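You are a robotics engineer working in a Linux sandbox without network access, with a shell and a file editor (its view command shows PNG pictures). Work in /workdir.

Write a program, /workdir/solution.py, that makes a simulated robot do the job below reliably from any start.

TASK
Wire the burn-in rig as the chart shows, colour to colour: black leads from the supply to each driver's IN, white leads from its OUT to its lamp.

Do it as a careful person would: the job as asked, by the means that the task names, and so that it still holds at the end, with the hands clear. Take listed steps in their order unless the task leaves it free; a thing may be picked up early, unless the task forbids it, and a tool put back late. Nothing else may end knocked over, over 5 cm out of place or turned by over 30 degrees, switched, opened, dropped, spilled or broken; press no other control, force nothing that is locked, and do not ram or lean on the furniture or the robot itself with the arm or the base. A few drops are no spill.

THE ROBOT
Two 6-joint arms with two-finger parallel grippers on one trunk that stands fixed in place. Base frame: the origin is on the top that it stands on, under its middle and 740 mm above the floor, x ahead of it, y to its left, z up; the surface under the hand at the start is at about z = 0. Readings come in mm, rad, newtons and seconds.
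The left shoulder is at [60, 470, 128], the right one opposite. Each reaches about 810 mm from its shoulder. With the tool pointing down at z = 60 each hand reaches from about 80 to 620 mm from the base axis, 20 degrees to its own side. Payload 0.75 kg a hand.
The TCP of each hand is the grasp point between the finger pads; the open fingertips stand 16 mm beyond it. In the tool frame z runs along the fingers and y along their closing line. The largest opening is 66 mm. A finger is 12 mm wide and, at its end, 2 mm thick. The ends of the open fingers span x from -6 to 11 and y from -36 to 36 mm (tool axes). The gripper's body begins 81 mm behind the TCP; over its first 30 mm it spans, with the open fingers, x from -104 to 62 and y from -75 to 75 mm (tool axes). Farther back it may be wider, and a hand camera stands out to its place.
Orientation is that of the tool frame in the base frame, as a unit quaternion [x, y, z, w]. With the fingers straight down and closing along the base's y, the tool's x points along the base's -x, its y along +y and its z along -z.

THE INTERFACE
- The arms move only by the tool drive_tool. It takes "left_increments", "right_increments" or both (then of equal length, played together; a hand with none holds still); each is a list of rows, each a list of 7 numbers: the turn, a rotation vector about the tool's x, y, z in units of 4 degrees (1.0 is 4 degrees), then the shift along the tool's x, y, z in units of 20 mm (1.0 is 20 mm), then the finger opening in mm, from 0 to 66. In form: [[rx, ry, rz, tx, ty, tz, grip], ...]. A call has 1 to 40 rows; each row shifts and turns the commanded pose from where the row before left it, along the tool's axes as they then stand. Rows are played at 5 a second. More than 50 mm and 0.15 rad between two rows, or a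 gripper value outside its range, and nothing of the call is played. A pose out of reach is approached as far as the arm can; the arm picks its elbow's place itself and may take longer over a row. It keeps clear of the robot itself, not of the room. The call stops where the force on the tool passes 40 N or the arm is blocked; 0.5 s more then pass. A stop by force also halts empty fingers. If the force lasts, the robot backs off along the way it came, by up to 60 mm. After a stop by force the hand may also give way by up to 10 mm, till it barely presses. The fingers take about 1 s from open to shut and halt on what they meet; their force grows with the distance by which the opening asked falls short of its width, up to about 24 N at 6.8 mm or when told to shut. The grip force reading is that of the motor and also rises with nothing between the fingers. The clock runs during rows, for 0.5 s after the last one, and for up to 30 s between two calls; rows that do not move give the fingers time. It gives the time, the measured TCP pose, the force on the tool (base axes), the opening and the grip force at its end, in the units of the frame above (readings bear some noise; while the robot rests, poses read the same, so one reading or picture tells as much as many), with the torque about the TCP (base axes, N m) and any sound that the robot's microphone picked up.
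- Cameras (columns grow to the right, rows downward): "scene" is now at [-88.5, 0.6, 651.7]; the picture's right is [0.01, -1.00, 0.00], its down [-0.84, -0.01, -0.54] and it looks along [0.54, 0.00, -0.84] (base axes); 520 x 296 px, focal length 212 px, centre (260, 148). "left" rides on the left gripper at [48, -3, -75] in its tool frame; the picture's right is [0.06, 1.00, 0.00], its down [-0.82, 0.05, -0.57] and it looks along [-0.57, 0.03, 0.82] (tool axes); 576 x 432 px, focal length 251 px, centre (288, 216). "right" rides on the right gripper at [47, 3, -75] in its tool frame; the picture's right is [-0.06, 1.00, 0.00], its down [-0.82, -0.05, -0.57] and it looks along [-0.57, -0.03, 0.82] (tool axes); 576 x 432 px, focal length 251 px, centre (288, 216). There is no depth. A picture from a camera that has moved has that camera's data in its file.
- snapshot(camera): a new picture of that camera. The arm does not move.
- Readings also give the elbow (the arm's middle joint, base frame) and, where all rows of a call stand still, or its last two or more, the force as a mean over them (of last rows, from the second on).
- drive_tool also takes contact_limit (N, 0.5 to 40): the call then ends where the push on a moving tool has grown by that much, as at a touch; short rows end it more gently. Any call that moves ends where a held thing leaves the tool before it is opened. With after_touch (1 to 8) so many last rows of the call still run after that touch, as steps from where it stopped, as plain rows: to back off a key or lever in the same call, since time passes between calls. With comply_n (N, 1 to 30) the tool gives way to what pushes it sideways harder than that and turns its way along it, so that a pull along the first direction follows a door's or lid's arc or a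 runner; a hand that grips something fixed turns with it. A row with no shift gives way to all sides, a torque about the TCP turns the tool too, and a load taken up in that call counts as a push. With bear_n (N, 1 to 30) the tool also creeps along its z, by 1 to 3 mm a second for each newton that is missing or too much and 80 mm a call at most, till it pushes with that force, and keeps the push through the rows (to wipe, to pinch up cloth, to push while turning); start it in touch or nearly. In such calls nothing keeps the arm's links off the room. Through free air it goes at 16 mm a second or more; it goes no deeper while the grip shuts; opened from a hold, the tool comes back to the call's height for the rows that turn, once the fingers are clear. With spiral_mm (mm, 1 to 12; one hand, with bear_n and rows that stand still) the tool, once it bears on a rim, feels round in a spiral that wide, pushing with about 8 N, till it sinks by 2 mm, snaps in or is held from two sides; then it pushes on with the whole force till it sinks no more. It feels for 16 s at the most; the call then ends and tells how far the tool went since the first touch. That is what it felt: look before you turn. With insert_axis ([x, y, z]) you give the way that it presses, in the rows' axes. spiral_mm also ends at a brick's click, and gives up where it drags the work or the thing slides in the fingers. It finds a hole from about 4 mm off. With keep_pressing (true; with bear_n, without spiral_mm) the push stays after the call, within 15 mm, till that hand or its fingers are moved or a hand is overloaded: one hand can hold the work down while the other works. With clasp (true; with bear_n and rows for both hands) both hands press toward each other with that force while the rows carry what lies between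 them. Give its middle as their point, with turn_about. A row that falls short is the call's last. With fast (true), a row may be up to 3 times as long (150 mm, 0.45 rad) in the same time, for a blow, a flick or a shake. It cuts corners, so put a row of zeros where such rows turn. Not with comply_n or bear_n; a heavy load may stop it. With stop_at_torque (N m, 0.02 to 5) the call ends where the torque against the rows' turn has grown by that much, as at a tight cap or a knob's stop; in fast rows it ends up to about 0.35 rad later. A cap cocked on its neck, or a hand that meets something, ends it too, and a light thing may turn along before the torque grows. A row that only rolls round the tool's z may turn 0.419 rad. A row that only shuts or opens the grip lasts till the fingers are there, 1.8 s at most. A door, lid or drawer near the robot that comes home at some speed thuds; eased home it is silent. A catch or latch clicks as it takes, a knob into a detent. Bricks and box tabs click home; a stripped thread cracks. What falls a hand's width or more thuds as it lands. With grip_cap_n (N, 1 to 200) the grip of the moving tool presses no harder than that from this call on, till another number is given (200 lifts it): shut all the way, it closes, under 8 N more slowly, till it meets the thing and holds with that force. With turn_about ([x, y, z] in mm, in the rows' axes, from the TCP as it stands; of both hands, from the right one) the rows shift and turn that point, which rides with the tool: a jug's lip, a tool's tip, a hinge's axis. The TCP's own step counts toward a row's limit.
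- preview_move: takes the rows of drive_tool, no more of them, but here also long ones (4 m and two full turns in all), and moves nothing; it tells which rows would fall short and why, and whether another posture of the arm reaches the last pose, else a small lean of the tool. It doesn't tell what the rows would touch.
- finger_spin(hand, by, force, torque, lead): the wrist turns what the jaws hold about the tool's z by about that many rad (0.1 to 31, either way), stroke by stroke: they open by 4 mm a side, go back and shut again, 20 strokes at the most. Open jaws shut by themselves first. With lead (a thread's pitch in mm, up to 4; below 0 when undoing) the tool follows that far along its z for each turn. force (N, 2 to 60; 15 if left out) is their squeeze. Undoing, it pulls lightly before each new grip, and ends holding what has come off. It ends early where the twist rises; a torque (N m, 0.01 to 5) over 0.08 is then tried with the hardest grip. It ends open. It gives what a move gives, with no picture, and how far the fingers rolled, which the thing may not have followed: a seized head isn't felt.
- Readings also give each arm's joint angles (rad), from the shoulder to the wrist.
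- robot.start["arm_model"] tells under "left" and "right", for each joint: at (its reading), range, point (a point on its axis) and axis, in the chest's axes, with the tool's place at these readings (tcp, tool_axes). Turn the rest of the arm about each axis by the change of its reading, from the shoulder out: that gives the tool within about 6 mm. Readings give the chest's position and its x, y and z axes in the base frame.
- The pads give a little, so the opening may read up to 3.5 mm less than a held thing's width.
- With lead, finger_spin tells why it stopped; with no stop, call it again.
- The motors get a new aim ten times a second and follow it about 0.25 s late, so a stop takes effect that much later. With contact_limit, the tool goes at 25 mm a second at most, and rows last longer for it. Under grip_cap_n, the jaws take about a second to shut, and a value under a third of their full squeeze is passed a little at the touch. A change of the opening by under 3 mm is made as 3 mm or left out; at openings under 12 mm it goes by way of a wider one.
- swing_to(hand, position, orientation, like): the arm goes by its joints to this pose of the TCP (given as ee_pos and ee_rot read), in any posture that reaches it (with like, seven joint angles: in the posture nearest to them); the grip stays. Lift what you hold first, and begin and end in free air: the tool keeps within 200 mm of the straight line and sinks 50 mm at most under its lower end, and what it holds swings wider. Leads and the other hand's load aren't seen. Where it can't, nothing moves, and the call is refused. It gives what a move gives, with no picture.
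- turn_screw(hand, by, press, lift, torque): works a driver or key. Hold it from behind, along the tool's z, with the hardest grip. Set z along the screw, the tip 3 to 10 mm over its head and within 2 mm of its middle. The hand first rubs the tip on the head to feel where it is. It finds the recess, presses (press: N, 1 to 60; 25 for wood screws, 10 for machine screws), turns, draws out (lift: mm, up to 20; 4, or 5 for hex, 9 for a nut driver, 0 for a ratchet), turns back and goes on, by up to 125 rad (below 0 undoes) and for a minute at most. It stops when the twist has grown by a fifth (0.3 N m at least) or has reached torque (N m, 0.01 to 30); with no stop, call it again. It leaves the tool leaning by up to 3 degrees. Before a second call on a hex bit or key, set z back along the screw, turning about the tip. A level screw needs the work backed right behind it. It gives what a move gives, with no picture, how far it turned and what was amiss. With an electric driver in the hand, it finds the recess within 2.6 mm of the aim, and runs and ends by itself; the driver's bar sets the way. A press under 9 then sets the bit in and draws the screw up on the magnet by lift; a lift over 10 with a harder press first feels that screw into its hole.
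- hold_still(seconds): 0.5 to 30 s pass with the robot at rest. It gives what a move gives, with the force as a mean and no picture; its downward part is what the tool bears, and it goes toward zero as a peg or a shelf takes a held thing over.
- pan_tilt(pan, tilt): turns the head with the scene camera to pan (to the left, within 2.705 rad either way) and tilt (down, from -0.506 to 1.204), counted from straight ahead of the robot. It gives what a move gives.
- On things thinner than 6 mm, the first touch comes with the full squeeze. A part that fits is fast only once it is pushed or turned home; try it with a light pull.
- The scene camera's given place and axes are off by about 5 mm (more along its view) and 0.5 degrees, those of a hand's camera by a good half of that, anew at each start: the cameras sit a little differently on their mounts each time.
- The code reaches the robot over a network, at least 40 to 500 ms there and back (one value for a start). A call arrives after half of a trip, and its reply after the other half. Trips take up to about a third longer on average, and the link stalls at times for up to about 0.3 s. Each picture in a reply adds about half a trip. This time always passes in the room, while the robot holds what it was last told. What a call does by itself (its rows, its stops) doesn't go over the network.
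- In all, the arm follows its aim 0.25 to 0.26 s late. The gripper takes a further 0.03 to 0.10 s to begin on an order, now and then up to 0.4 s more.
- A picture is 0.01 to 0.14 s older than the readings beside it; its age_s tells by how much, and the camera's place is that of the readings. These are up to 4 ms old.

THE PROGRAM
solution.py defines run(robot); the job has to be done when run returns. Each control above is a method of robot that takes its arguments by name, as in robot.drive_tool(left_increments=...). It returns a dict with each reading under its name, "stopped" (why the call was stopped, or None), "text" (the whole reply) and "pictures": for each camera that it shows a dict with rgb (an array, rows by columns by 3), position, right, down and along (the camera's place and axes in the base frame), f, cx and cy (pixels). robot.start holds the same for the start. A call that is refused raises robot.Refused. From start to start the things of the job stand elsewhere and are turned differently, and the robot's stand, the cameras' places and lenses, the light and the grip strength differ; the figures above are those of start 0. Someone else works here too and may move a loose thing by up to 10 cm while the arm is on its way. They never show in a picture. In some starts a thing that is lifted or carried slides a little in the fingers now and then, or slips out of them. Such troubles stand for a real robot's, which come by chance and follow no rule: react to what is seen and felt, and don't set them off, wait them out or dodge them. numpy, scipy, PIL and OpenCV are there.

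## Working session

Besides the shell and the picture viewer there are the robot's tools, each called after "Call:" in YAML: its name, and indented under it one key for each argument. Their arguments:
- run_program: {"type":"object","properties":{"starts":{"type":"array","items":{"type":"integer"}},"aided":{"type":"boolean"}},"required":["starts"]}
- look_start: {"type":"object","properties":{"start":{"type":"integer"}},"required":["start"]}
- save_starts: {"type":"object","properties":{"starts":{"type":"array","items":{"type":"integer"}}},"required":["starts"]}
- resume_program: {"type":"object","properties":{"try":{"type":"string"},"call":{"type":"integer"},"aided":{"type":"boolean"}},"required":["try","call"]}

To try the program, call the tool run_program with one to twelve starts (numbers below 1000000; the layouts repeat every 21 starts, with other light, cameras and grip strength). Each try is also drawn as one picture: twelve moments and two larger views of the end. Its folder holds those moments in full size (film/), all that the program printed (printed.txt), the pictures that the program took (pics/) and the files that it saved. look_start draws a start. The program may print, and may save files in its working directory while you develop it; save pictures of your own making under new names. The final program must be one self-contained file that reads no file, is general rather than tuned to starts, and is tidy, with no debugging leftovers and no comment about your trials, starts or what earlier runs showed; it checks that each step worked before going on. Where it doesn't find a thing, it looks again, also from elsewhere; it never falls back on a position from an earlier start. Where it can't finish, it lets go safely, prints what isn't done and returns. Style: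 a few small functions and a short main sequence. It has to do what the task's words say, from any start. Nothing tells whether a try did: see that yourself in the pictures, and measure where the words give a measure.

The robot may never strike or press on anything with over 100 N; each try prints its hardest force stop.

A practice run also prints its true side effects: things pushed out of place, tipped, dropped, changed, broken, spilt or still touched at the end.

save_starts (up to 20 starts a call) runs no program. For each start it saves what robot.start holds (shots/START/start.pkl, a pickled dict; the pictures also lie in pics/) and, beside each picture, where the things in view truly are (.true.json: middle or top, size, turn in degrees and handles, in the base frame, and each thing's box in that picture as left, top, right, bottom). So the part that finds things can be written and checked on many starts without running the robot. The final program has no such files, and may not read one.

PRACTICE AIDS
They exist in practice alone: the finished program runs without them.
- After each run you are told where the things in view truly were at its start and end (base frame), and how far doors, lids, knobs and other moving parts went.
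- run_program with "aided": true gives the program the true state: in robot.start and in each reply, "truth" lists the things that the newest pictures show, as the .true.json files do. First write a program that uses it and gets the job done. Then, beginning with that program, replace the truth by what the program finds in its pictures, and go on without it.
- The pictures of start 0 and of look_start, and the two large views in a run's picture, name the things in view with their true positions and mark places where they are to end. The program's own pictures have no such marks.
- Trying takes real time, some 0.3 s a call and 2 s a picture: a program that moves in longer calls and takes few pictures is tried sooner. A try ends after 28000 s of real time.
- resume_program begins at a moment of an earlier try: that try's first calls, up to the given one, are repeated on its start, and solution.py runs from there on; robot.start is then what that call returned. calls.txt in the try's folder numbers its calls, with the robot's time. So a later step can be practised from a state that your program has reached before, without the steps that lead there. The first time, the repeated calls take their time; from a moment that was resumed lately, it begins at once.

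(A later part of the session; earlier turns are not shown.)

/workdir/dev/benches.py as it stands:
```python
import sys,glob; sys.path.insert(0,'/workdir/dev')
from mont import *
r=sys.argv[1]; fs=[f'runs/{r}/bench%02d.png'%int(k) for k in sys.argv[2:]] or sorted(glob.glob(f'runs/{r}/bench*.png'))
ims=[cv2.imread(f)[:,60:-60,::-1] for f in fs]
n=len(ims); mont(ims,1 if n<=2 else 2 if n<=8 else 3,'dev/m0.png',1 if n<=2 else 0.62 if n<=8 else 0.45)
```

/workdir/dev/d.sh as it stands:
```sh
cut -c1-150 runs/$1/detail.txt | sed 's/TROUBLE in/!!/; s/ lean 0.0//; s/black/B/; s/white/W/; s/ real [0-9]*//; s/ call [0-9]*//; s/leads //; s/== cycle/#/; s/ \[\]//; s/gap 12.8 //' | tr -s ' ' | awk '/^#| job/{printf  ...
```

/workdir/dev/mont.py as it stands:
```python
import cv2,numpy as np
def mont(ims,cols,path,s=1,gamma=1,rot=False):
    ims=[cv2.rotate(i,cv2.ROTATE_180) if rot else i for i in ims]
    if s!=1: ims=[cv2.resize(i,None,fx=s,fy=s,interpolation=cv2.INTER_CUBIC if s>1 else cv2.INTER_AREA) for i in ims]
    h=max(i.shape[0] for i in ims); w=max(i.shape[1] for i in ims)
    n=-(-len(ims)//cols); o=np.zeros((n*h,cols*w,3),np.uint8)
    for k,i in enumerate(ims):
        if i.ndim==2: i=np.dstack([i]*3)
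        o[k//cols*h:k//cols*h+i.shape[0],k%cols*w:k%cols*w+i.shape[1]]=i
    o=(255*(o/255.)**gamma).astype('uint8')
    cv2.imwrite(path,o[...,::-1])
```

View /workdir/dev/m0.png

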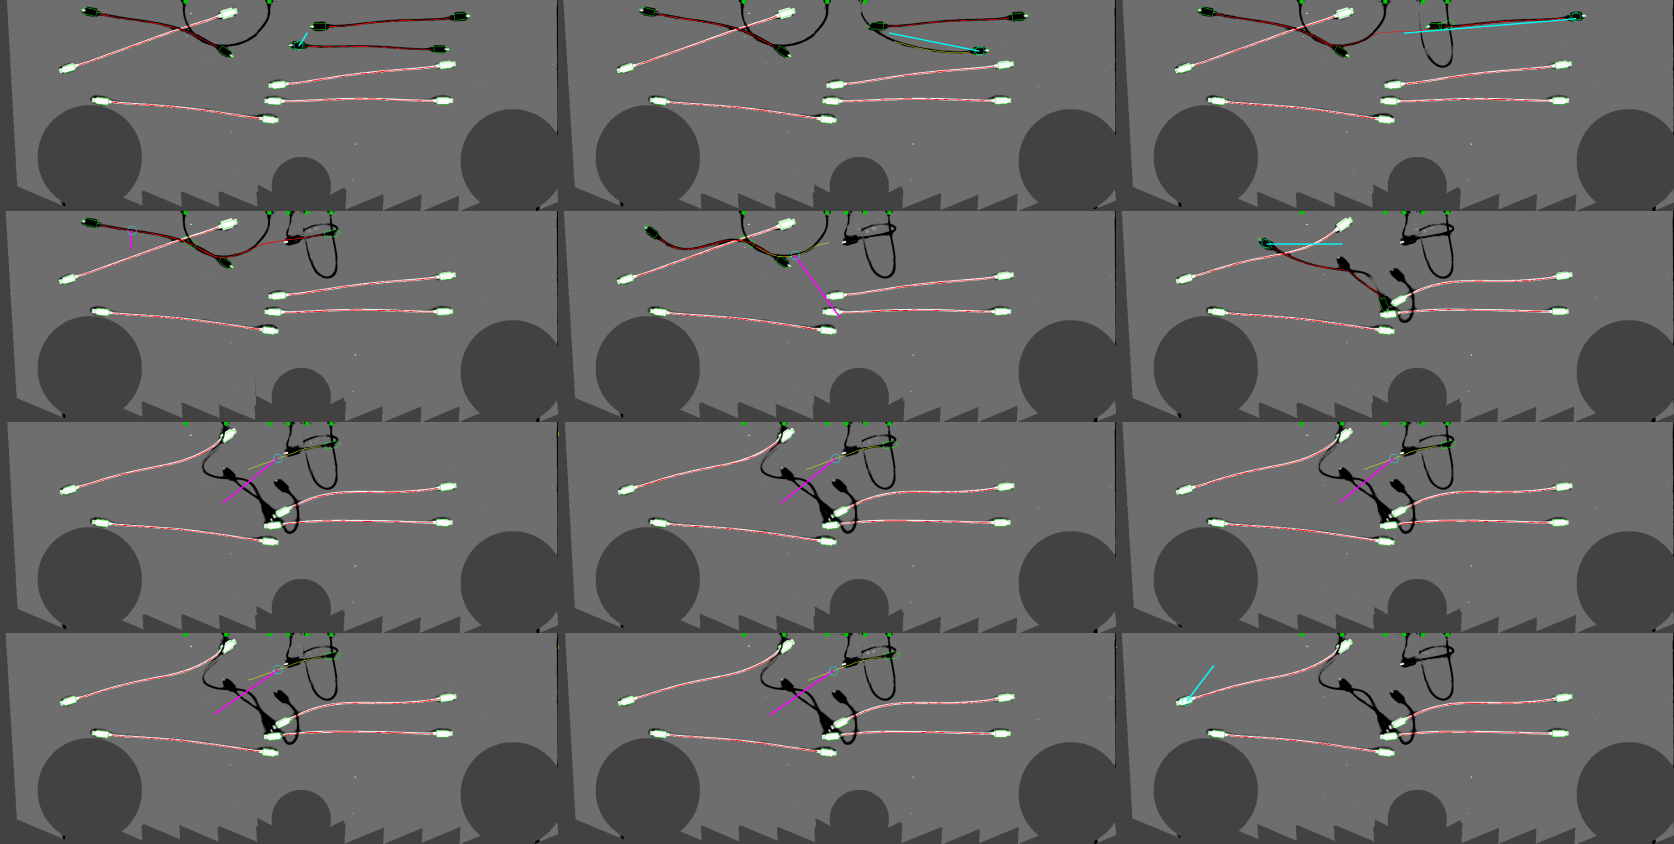

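```bash
cd /workdir; sed -i 's/| tr -s/| sed "s, off \\[[^]]*\\],,; s, hole \\[[^]]*\\],,; s,\\(press [A-Za-z]* [-0-9.]*\\) .*,\\1," | tr -s/' dev/d.sh; sh dev/d.sh 018_start0 | cut -c1-420; sh dev/d.sh 018_start12 | cut -c1-300;  python3 dev/benches.py 018_start12 1 2 3 4 5 6 7 8 9 10 11 12 13 14 15 16 17 18 19 20 21 22 23 24
```

```text
# 1 filled 0 t 42.7 | B 8 | W 8
 job l B plug [-37.3 38.8 68.6] lean -14.0 -> -21 [-75 -21 0 0] | close [-1.1 0.6 3.4] | held 13.1 | in hand [-2.1 -0. 12.2] -> [-2.5 -0.3 12.6] gap 13.1 | felt 3.0 | press True 10.6
# 2 filled 1 t 185.2 | B 6 | W 8
 job l B plug [-138.1 10.5 -100.4] -> 63 [-75 63 0 0] | close [-0.3 0.2 -1.8] | held 13.1 | in hand [-1.5 -0. 10.9] -> [-0.9 -0.3 11.6] gap 13.1 | felt 1.5 | press True 11.0
# 3 filled 2 t 287.1 | B 5 [63] | W 8
 job l B plug [-75.7 314.9 66.4] -> 117 [-75 117 0 0] | close [-0.6 -0.4 2.8] | held 13.1 | in hand [-0.2 -0. 10.9] -> [-1.1 -0.2 11.2] gap 13.1 | felt 2.3 | press True 10.4
# 4 filled 3 t 395.4 | B 4 | W 8
 job l B plug [-53.8 420.1 86.6] -> 207 [-75 207 0 0] | close [-0.5 -1.1 3.7] | held 13.1 | in hand [-2.5 -0. 11.4] -> [-2.6 -0.3 11.4] gap 13.1 | felt 3.4 | press True 10.6
# 5 filled 4 t 503.0 | B 3 [207] | W 8
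 job l B cable [-76.3 70.1 -27.3] -> shift [-135.3 11.9 -117.3 0. ] | close None
 job l B cable [-93.7 79.9 -31.3] -> shift [-113.1 21.8 -106.3 0. ] | close [1. 1.7 0. ] | held 2.2
# 6 filled 4 t 584.2 | B 2 | W 8
 job l B cable [-28.2 -76.1 -90.8] lean 12.0 -> shift [-109.2 -94.4 -60.8 0. ] | close [ 3.2 -0. 0. ] | held 2.6
# 7 filled 4 t 657.7 | B 3 [-21] | W 8
 job r B plug [-130.2 -264.1 -90.8] -> -207 [ -75 -207 0 0] | close [-0.7 -0.5 -2.9] | held 13.1 | in hand [-0.1 -0. 10. ] -> [ 1.2 -0.4 9.8] gap 13.1 | felt 2.6 | press True 9.9
# 8 filled 5 t 679.4 | B 2 | W 8
 job r B plug [-121.5 -41.9 113.8] -> -63 [-75 -63 0 0] | close [-0.4 -0.1 -5. ] | held 13.1 | in hand [-1. -0. 8.4] -> [-2.5 -0.1 9.5] gap 13.1 | felt 3.3 | press False 5.6 | in hand [-2.5 -0.1 9.5] -> [-3. -0.3 10.8] gap 13.1 | felt 3.6 | press False 4.9 | !! seat : the plug does not go into the yellow supply's socket for the B lead
# 9 filled 5 t 787.7 | B 2 | W 8
 job r B plug [-125.2 -38.3 104.3] -> -63 [-75 -63 0 0] | close [-0.7 -0.8 -7.2] | held 13.1 | in hand [-1.7 0. 12. ] -> [-5. -0.3 15.6] gap 13.1 | felt 5.5 | press False 8.5 | in hand [-5. -0.3 15.6] -> [-5. -0.6 16.7] | felt 6.1 | press False 7.5 | !! seat : the plug does not go into the yellow supply's socket for the B lead
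# 10 filled 5 t 934.4 | B 4 | W 8
 job r B plug [-127.7 -37.8 96.4] -> -63 [-75 -63 0 0] | close [-1.8 -0.1 -8.4] | held 13.1 | in hand [-1.7 -0. 11.3] -> [-6.8 -0. 17.8] gap 13.1 | felt 5.3 | press False 8.9 | in hand [-6.8 -0. 17.8] -> [-5.9 0.3 18.3] gap 13.1 | felt 4.6 | !! drive : the right arm stopped: stopped in row 3 (right hand): the force on the tool passed its limit at 40 N (the readings are from after
# 11 filled 5 t 1081.2 | B 4 | W 8
 job r B plug [-130.9 -35.3 87.9] -> -63 [-75 -63 0 0] | close [-1.5 -1.1 -8.2] | held 13.1 | in hand [-2.3 -0. 8.3] -> [-8.8 0. 15.5] gap 13.1 | felt 6.0 | !! drive : the right arm stopped: stopped in row 3 (right hand): the force on the tool passed its limit at 40 N (the readings are from after
# 12 filled 5 t 1221.8 | B 4 | W 8
 job r B plug [-131.6 -35.4 84.8] -> -63 [-75 -63 0 0] | close [-2. -1.2 -7.5] | held 13.1 | in hand [-2.4 0. 12.4] -> [-6.7 -0.1 16.7] gap 13.1 | felt 5.7 | press False 8.5 | in hand [-6.7 -0.1 16.7] -> [-3.1 -0.6 16.5] | felt 5.4 | press False 12.1 | !! seat : the plug does not go into the yellow supply's socket for the B lead
# 13 filled 5 t 1325.8 | B 4 | W 8
 job r B plug [-144.1 -37.9 64.5] -> -63 [-75 -63 0 0] | close None
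 job r B cable [-154.7 -86.9 105.5] -> shift [-112.9 -67.9 150.5 0. ] | close None
 job r B cable [-141.4 -101.7 138.5] -> shift [ -99.4 -102.1 168.5 0. ] | close [-0.5 -0.6 0. ] | held 1.9 |end

# 1 filled 0 t 46.8 | B 8 | W 8
 job r B plug [ -62.5 -106.8 80. ] -> -63 [-75 -63 0 0] | close [-1.6 -0.8 5. ] | held 12.9 | in hand [-2.6 0. 9.3] -> [-2.1 0.6 9.3] gap 12.9 | felt 3.2 | press True 9.9
# 2 filled 1 t 109.2 | B 7 [-63] | W 8
 job r B plug [-135.5 -313.4 -93.2] -> -117 [ -75 -117 0 0] | close [-0.3 -0. -2.4] | held 12.9 | in hand [-0.5 0. 9.7] -> [ 0.1 0.3 10.4] gap 12.9 | felt 2.9 | press True 10.0
# 3 filled 2 t 229.8 | B 6 | W 8
 job l B plug [-145.5 10.3 103.1] -> -21 [-75 -21 0 0] | close [ 0.2 -0.4 1. ] | held 12.9 | in hand [-2.6 -0. 11. ] -> [-1.1 -0.8 11. ] gap 12.9 | felt 0.9 | press True 9.4
# 4 filled 3 t 458.4 | B 5 [-21] | W 8
 job r B plug [ -50.1 -266.9 -58.8] lean 7.0 -> -207 [ -75 -207 0 0] | close [-1.5 1.1 -3.2] | held 12.9 | in hand [-1.8 -0. 11.8] -> [-1.4 0.5 12. ] gap 12.9 | felt 2.8 | press True 10.0
# 5 filled 4 t 482.7 | B 4 | W 8
 job l B cable [-18.2 31.6 -87. ] lean 22.0 -> shift [ -57.3 73.4 -117. 0. ] | close [ 3.5 0.2 -0. ] | held 2.7
# 6 filled 4 t 654.4 | B 5 | W 8
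 job l B cable [-18.9 244.3 -84.7] lean 22.0 -> shift [-79.1 266.3 -84.7 0. ] | close [2.5 0.2 0. ] | held 2.3
# 7 filled 4 t 729.5 | B 4 | W 8
 job l B plug [-82.2 310.4 91.5] -> 207 [-75 207 0 0] | close [-0. -1.2 3.8] | held 12.9 | in hand [-2.7 -0. 11. ] -> [-1.8 -0.6 11. ] gap 12.9 | felt 1.8 | press True 10.0
# 8 filled 5 t 837.1 | B 3 [207] | W 8
 job l B cable [-71.2 8.3 -58.4] -> shift [-110.2 10.1 -118.4 0. ] | close [1.1 0.7 0. ] | held 2.1
# 9 filled 5 t 916.4 | B 3 [207] | W 8
 job l B plug [-133.9 -35. -87.6] -> 21 [-75 21 0 0] | close [ 0.2 -0.2 0.1] | held 12.9 | in hand [-1.8 0. 11.1] -> [ 0.1 -0.8 11.6] gap 12.9 | felt 0.8 | press True 9.6
# 10 filled 6 t 1042.6 | B 2 | W 8
 job l B cable [-13.7 142.6 -84. ] lean 32.0 -> shift [-53.4 144.6 -99. 0. ] | close [3. 0.3 0. ] | held 2.9
# 11 filled 6 t 1122.2 | B 2 | W 8
 job l B plug [-59.3 100.8 -96.7] -> 63 [-75 63 0 0] | close [-0.5 1.7 -2.4] | held 12.9 | in hand [-1.4 -0. 11. ] -> [ 0.1 -0.9 11. ] gap 12.9 | felt 0.7 | press True 9.5
# 12 filled 7 t 1244.4 | B 1 [63] | W 8
 job l B plug [-51.7 321. 69.3] -> 117 [-75 117 0 0] | close [-1. -2.3 4.4] | held 12.9 | in hand [-2. -0. 11.] -> [-1.8 -0.8 11.2] gap 12.9 | felt 0.7 | press True 9.7
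# 13 filled 8 t 1353.1 | W 8
 job r W plug [ -55.4 -426.7 -99.1] -> -403 [ -75 -403 0 0] | close [-1.5 0. -1.9] | held 12.9 | in hand [-2.7 0. 9.6] -> [-2.6 0.2 9.8] gap 12.9 | felt 1.7 | press True 9.0
# 14 filled 9 t 1377.2 | W 7 [-403]
 job r W plug [-197.5 -116. 105.5] -> -159 [ -75 -159 0 0] | close [-0.6 1.4 -0. ] | held 12.9 | in hand [-3.3 0. 9.3] -> [-2. 0.5 9.1] gap 12.9 | felt 2.6 | press True 9.5
# 15 filled 10 t 1489.8 | W 6
 job r W plug [-283.7 -348.5 -97.1] lean -14.0 -> -319 [ -75 -319 0 0] | close [ 2. -0.6 0. ] | held 14.6 | !! check_hold : the right hand holds 14.6 mm and not 14
# 16 filled 10 t 1601.7 | W 6
 job r W plug [-283.7 -348.7 -97.1] lean -14.0 -> -319 [ -75 -319 0 0] | close [ 2.1 -0.4 0.7] | held 14.6 | !! check_hold : the right hand holds 14.6 mm and not 14
# 17 filled 10 t 1672.8 | W 6
 job r W plug [-284.1 -348.6 -96.5] lean -14.0 -> -319 [ -75 -319 0 0] | close [ 2.4 -0.2 0.5] | held 14.4 | !! check_hold : the right hand holds 14.4 mm and not 14
# 18 filled 10 t 1743.7 | W 6
 job r W plug [-284.2 -348.3 -96.5] lean -14.0 -> -319 [ -75 -319 0 0] | close [ 2. -0.4 0.7] | held 14.6 | !! check_hold : the right hand holds 14.6 mm and not 14
# 19 filled 10 t 1817.0 | W 6
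 job r W plug [-284.8 -348.5 -96.6] lean -14.0 -> -319 [ -75 -319 0 0] | close [ 2.3 -0.3 0.5] | held 12.9 | in hand [-1.8 -0. 10.8] -> [-1.5 0.4 9.4] gap 12.9 | felt 2.3 | press True 9.2
# 20 filled 11 t 1887.8 | W 5 [-319]
 job r W plug [-227. -46. 113.] -> -249 [ -75 -249 0 0] | close [ 0.2 0. -0.3] | held 12.9 | in hand [-3.5 0. 11.7] -> [-1.5 0.6 11.2] gap 12.9 | felt 2.7 | press True 9.3
# 21 filled 12 t 2003.0 | W 4
 job l W plug [-220.8 468. 84. ] lean 22.0 -> shift [-161. 446. 84. 0.] | close [ 1.4 1.5 -0.4] | held 15.4
# 22 filled 12 t 2170.4 | W 4
 job l W plug [-161.3 443.8 83. ] -> 319 [-75 319 0 0] | close [0.6 2.6 0.9] | held 13.1 | in hand [-2.5 -0. 11. ] -> [-2. -0.4 10.7] gap 12.9 | felt 3.7 | press True 9.2
# 23 filled 13 t 2269.2 | W 3 [319]
 job l W plug [-274.8 78.5 -122.9] -> 159 [-75 159 0 0] | close [1.5 1.5 0.3] | held 12.9 | in hand [-1.7 0. 10.7] -> [ 0.7 -1.1 10.3] gap 12.9 | felt 2.0 | press True 9.2
# 24 filled 14 t 2382.9 | W 2
 job l W plug [-303.8 -86. -86. ] lean -7.0 -> 403 [-75 403 0 0] | close [1.3 0.5 0.1] | held 12.9 | in hand [-2.8 -0. 11.3] -> [-0.7 -1.1 10.1] gap 12.9 | felt 1.7 | press True 9.1
# 25 filled 15 t 2511.2 | W 1 [403]
 job l W plug [-356.3 291.3 -7.3] lean 22.0 -> shift [-297.9 230.1 37.7 0. ] | close [ 3.9 -0.6 -0.4] | held 12.9
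# 26 filled 15 t 2590.4 | W 1 [403]
 job l W plug [-302.5 229.8 -144. ] -> 249 [-75 249 0 0] | close [2. 1.3 1.6] | !! drive : the left arm stopped: stopped in row 1 (left hand): the force on the tool passed its limit at 40 N (the readings are from after t
# 27 filled 15 t 2663.1 | W 1 [403]
 job l W plug [-303.1 229.8 -144. ] -> 249 [-75 249 0 0] | close [1.9 1.5 1.1] | held 12.9 | in hand [-1.8 0. 11.5] -> [ 0.9 -0.9 11.8] gap 12.9 | felt 1.6 | press True 9.0 |end
```

View /workdir/dev/m0.png

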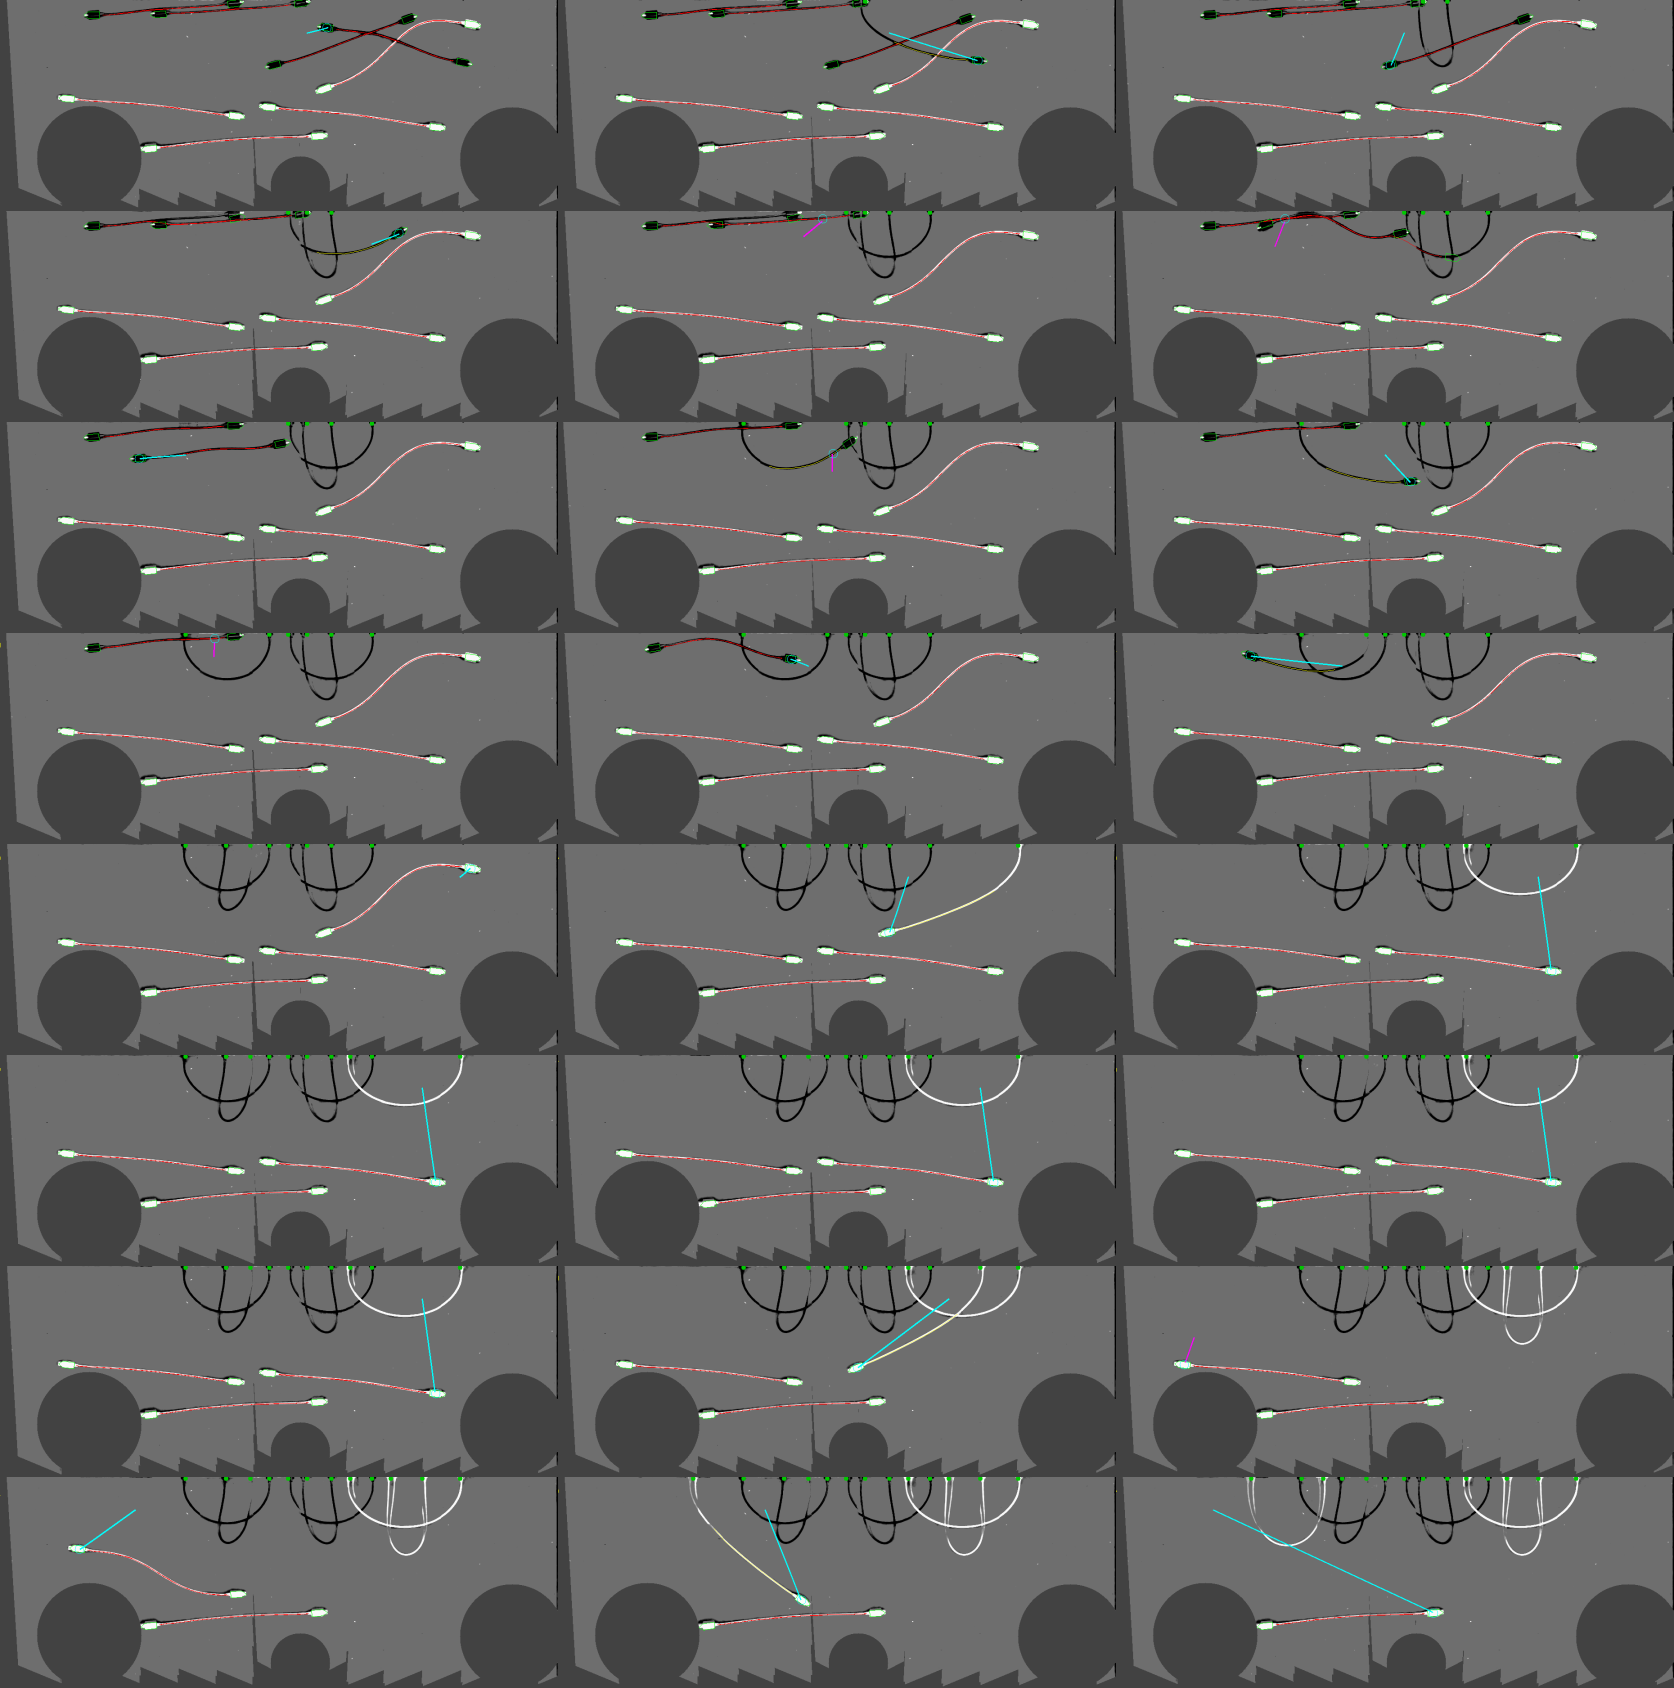

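```bash
cd /workdir; ls; ls parts dev runs; wc -l parts/*; cat parts/a_base.py parts/b_arm.py
```

```text
dev
parts
pics
runs
shots
solution.py
start0
dev:
__pycache__
a.png
b.png
ba0.py
ba1.pkl
ba1.py
benches.py
build.py
core.py
d.sh
exp.py
h.py
kin.py
lg.py
m0.png
m1.png
m2.png
m3.png
m4.png
mk.py
mont.py
obs0.pkl
offline.py
rect.py
show.sh
t.py
t2.py
t3.py
t4.py
t5.py
t6.py
up.py
wrap.py

parts:
a_base.py
b_arm.py
c_rig.py
d_bench.py
e_fit.py
f_plan.py
g_act.py

runs:
002_start1
003_start0
004_start0
005_start0
005_start1
005_start2
006_start0
006_start3
007_start0
008_start0
009_start0
010_start0
011_start0
012_start1
012_start3
013_start0
013_start12
013_start16
013_start18
013_start2
013_start3
013_start4
013_start6
013_start8
013_start9
014_start0
015_start12
015_start16
015_start3
015_start4
015_start9
016_start0
017_start3
018_start0
018_start12
018_start3
  122 parts/a_base.py
  158 parts/b_arm.py
  138 parts/c_rig.py
  134 parts/d_bench.py
   39 parts/e_fit.py
  130 parts/f_plan.py
  170 parts/g_act.py
  891 total
"""Wires the burn-in rig: finds the sockets and the leads with the cameras, then seats one plug after another.

Lengths are in mm. Places are given in the rig's frame: x runs into the sockets, y along them, z up from the bench.
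A stance is the place of a hand with its yaw, pitch and roll in degrees; at zero the fingers point straight down.
"""
from collections import namedtuple
from itertools import product

import cv2
import numpy as np
from scipy.optimize import least_squares
from scipy.spatial.transform import Rotation

Kind = namedtuple("Kind", "name shade cable tip")
BLACK = Kind("black", -1, 270, 22.5)
WHITE = Kind("white", 1, 330, 22.0)
OUTLINE = (12.4, 6.7, 5.6)
RELIEF = 22.0

SOCKET_Y = (403, 319, 249, 207, 159, 117, 63, 21, -21, -63, -117, -159, -207, -249, -319, -403)
SOCKETS = np.array([[0, y, 36.0] for y in SOCKET_Y])
TAKES = [BLACK if abs(y) in (21, 63, 117, 207) else WHITE for y in SOCKET_Y]
HUES = {"red": 0, "yellow": 48, "green": 140, "blue": 220}
DOWN = np.diag([-1.0, 1.0, -1.0])


class Trouble(Exception):
    """A step did not work out."""


# Geometry

def spin(vector):
    return cv2.Rodrigues(np.asarray(vector, float))[0]


def turn_of(matrix):
    return Rotation.from_matrix(matrix).as_rotvec()


def frame(position, rotation=np.eye(3)):
    out = np.eye(4)
    out[:3, :3], out[:3, 3] = rotation, position
    return out


def carry(pose, points):
    return np.asarray(points, float) @ pose[:3, :3].T + pose[:3, 3]


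def axes_of(yaw, pitch=0.0, roll=0.0):
    return Rotation.from_euler("ZYX", [yaw, -pitch, roll], degrees=True).as_matrix()


def pose_of(stance):
    return frame(stance[:3], axes_of(*stance[3:]) @ DOWN)


def norm(vectors):
    return np.linalg.norm(vectors, axis=-1)


def unit(vectors):
    return vectors / norm(vectors)[..., None]


def towards(degrees):
    return np.stack([np.cos(np.radians(degrees)), np.sin(np.radians(degrees))], -1)


def bearing(vectors):
    return np.degrees(np.arctan2(vectors[..., 1], vectors[..., 0]))


def wrap(degrees, about=0.0):
    return (degrees - about + 180) % 360 - 180 + about


def grid(*ranges):
    return np.stack(np.meshgrid(*ranges, indexing="ij"), -1).reshape(-1, len(ranges)).astype(float)


def lay(places, points):
    """Points of a thing's own plane, for each of its places (x, y, heading)."""
    places, points = np.asarray(places, float)[..., None, :], np.asarray(points, float)
    return places[..., :2] + points[:, :1] * towards(places[..., 2]) + points[:, 1:2] * towards(places[..., 2] + 90)


def sample(image, pixels):
    pixels = np.asarray(pixels, np.float32)
    count = pixels.size // 2
    padded = np.resize(pixels, (count // 1024 + 1, 1024, 2))
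    values = cv2.remap(image, padded, None, cv2.INTER_LINEAR)
    return values.reshape(-1, *image.shape[2:])[:count].reshape(pixels.shape[:-1] + image.shape[2:])


class View:
    def __init__(self, picture):
        self.rgb, self.f = picture["rgb"], picture["f"]
        self.centre = np.array([picture["cx"], picture["cy"]]) - 0.5
        self.pose = frame(picture["position"], np.column_stack([picture["right"], picture["down"], picture["along"]]))
        self.joints = self.gap = self.tool = None

    def pixels(self, points):
        local = (np.asarray(points, float) - self.pose[:3, 3]) @ self.pose[:3, :3]
        return local[..., :2] / np.maximum(local[..., 2:], 1e-3) * self.f + self.centre

    def rays(self, pixels):
        flat = (np.asarray(pixels, float) - self.centre) / self.f
        return unit(np.concatenate([flat, np.ones_like(flat[..., :1])], -1)) @ self.pose[:3, :3].T

    def weights(self):
        """How much each pixel tells of the bench: most straight below, nothing where the fingers are."""
        rows, columns = self.rgb.shape[:2]
        rays = self.rays(np.dstack(np.meshgrid(np.arange(1.5, columns, 4), np.arange(1.5, rows, 4))))
        lens, local = carry(np.linalg.inv(self.tool), self.pose[:3, 3]), rays @ self.tool[:3, :3]
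        at_tips = lens + local * (16 - lens[2]) / local[..., 2:]
        free = (at_tips[..., 0] > 14) | (np.abs(at_tips[..., 1]) < self.gap / 2 - 4)
        steep = np.clip(-rays[..., 2] - 0.55, 0, None) ** 4 * (free & (local[..., 2] > 0))
        return cv2.resize(steep.astype(np.float32), (columns, rows), interpolation=cv2.INTER_NEAREST)




# The arms

class Arm:
    """An arm with its camera. Its readings are corrected by the fitted offsets of the joints, and its commands
    run ahead of the joints by the lag that weight, friction and push cause."""
    USED = [0, 1, 3, 4, 5, 6]
    SAG = np.radians([0, -1.1, -0.15, 0, -0.1, 0])
    FRICTION = np.radians([0.21, 1.05, 0.4, 0.26, 0.3, 0.3])
    STIFFNESS = np.array([130e3, 80e3, 300e3, 50e3, 120e3, 8e3])

    def __init__(self, robot, side):
        self.robot, self.side, self.sign = robot, side, 1 if side == "left" else -1
        model, chest = robot.start["arm_model"][side], np.array(robot.start["chest position"])
        axes, points, self.zero, self.limits = (np.array(model[key])[self.USED] for key in ("axis", "point", "at", "range"))
        self.axes, self.points = unit(axes), points + chest
        self.tool = frame(model["tcp"] + chest, Rotation.from_matrix(np.transpose(model["tool_axes"])).as_matrix())
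        self.base, self.offsets, self.mount_error, self.grip = np.eye(4), np.zeros(6), np.zeros(6), 66
        self.take(robot.start)
        self.mount = np.linalg.inv(self.pose) @ View(robot.start["pictures"][side]).pose
        self.anchor()

    def take(self, reply):
        self.reply, self.gap = reply, reply[self.side + "_finger_gap"]
        read = frame(reply[self.side + "_ee_pos"], Rotation.from_quat(reply[self.side + "_ee_rot"]).as_matrix())
        self.joints = self.inverse(self.base @ read, np.array(reply[self.side + "_joint angles"])[self.USED])

    def forward(self, joints):
        """The tool's pose and its Jacobian."""
        pose, screws = self.base, []
        for axis, point, angle in zip(self.axes, self.points, joints - self.zero):
            screws.append((pose[:3, :3] @ axis, carry(pose, point)))
            turn = spin(axis * angle)
            pose = pose @ frame(point - turn @ point, turn)
        pose = pose @ self.tool
        axes, points = np.array(screws).transpose(1, 0, 2)
        return pose, np.hstack([np.cross(axes, pose[:3, 3] - points), axes]).T

    def inverse(self, pose, joints):
        for _ in range(30):
            now, jacobian = self.forward(joints)
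            error = np.r_[pose[:3, 3] - now[:3, 3], turn_of(pose[:3, :3] @ now[:3, :3].T)]
            step = np.linalg.lstsq(jacobian, error, rcond=None)[0]
            joints = joints + step * min(1.0, 0.4 / (np.abs(step).max() + 1e-12))
            if np.abs(step).max() < 1e-4:
                return joints
        raise Trouble("a pose is out of reach")

    @property
    def pose(self):
        return self.forward(self.joints + self.offsets)[0]

    @property
    def stance(self):
        yaw, pitch, roll = Rotation.from_matrix(self.pose[:3, :3] @ DOWN).as_euler("ZYX", degrees=True)
        wound = self.sign * np.degrees(self.joints[5] - self.joints[0])
        return np.r_[self.pose[:3, 3], wrap(yaw, wound), -pitch, roll]

    @property
    def foot(self):
        return carry(self.base, self.points[0])[:2]

    def swivel(self, places):
        """The first joint's angle in degrees for a hand at these places."""
        return -self.sign * bearing(places[..., :2] - self.foot)

    def station(self, ahead, aside, height, yaw=0, pitch=0):
        """A stance given from the robot's base, toward this arm's side."""
        return np.r_[carry(self.base, [ahead, self.sign * aside, height]), self.sign * yaw, pitch, 0]

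    def above(self, spot):
        """A stance from which to look at a spot (x, y, yaw) closely."""
        out = spot[:2] - self.foot
        return np.r_[self.foot + unit(out) * np.clip(norm(out), 190, 555), 100, spot[2], 0, 0]

    def path(self, start, goal, step):
        """Stances on the straight way, bent round the arm's own foot."""
        change = goal - start
        stances = np.linspace(start, goal, int(max(norm(change[:3]) / step, norm(change[3:]) * 5 / max(step, 35))) + 2)
        out = stances[:, :2] - self.foot
        nearest = min(200, *norm(out[[0, -1]]))
        stances[:, :2] = self.foot + unit(out) * np.maximum(norm(out), nearest)[:, None]
        return stances[1:]

    def reaches(self, stance):
        swivel = self.swivel(stance)
        seed = np.radians([swivel, 20, 90, 0, 75, swivel + self.sign * stance[3]])
        try:
            joints = self.inverse(pose_of(stance), seed)
        except Trouble:
            return False
        return joints[2] > 0.5 and all(self.limits[:, 0] + 0.12 < joints) and all(joints < self.limits[:, 1] - 0.12)

    def locate(self, view):
        view.tool = self.forward(view.joints + self.offsets)[0]
        view.pose = view.tool @ self.mount @ frame(self.mount_error[:3], spin(self.mount_error[3:]))
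        return view

    def look(self):
        view = View(self.robot.snapshot(camera=self.side)["pictures"][self.side])
        view.joints = self.inverse(self.base @ view.pose @ np.linalg.inv(self.mount), self.joints)
        view.gap = self.gap
        return self.locate(view)

    def anchor(self):
        """Makes the commanded pose a known one again."""
        self.aim, self.bias = self.forward(self.joints)[0], self.SAG.copy()
        self.take(self.robot.swing_to(hand=self.side, position=self.reply[self.side + "_ee_pos"],
                                      orientation=self.reply[self.side + "_ee_rot"]))

    def drive(self, aims, rest):
        rows = []
        for aim in aims:
            step = np.linalg.inv(self.aim) @ aim
            turn = turn_of(step[:3, :3])
            count = int(max(norm(step[:3, 3]) / 45, norm(turn) / 0.14)) + 1
            rows += [[*np.degrees(turn) / count / 4, *spin(-turn * k / count) @ step[:3, 3] / count / 20, self.grip]
                     for k in range(count)]
            self.aim = aim
        rows = np.array(rows + [[0, 0, 0, 0, 0, 0, self.grip]] * rest, float).tolist()
        for first in range(0, len(rows), 40):
            self.take(self.robot.drive_tool(**{self.side + "_increments": rows[first:first + 40]}))
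            if self.reply["stopped"]:
                self.aim, self.bias = self.forward(self.joints)[0], np.zeros(6)
                raise Trouble(f"the {self.side} arm stopped: {self.reply['stopped']}")

    def follow(self, stances, push=(0, 0, 0), rest=1):
        joints, lead, aims = self.joints + self.offsets, np.zeros(6), []
        for stance in stances:
            before, joints = joints, self.inverse(pose_of(stance), joints)
            lead = np.clip(lead + (joints - before) / np.radians(0.1), -1, 1)
            give = push @ self.forward(joints)[1][:3] / self.STIFFNESS
            aims.append(self.forward(joints - self.offsets + self.bias + lead * self.FRICTION + give)[0])
        self.drive(aims, rest)

    def move(self, *goals, step=35, push=(0, 0, 0), rest=1):
        starts = [self.stance, *goals[:-1]]
        self.follow(np.vstack([self.path(*leg, step) for leg in zip(starts, goals)]), push, rest)
        if norm(self.stance - goals[-1]) > 30:
            raise Trouble(f"the {self.side} arm fell short")

    def settle(self, goal, tolerance=1.0, step=10):
        self.move(goal, step=step)
        for _ in range(8):
            if norm((self.stance - goal)[:3]) < tolerance:
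                break
            self.move(goal)
            behind = self.inverse(pose_of(goal), self.joints) - self.offsets - self.joints
            self.bias += 0.5 * np.clip(behind, -0.02, 0.02)

    def fingers(self, opening, rest=5):
        self.grip = opening
        self.drive([], rest)

    def park(self):
        self.grip = 66
        self.move(self.station(250, 420, 300))
```

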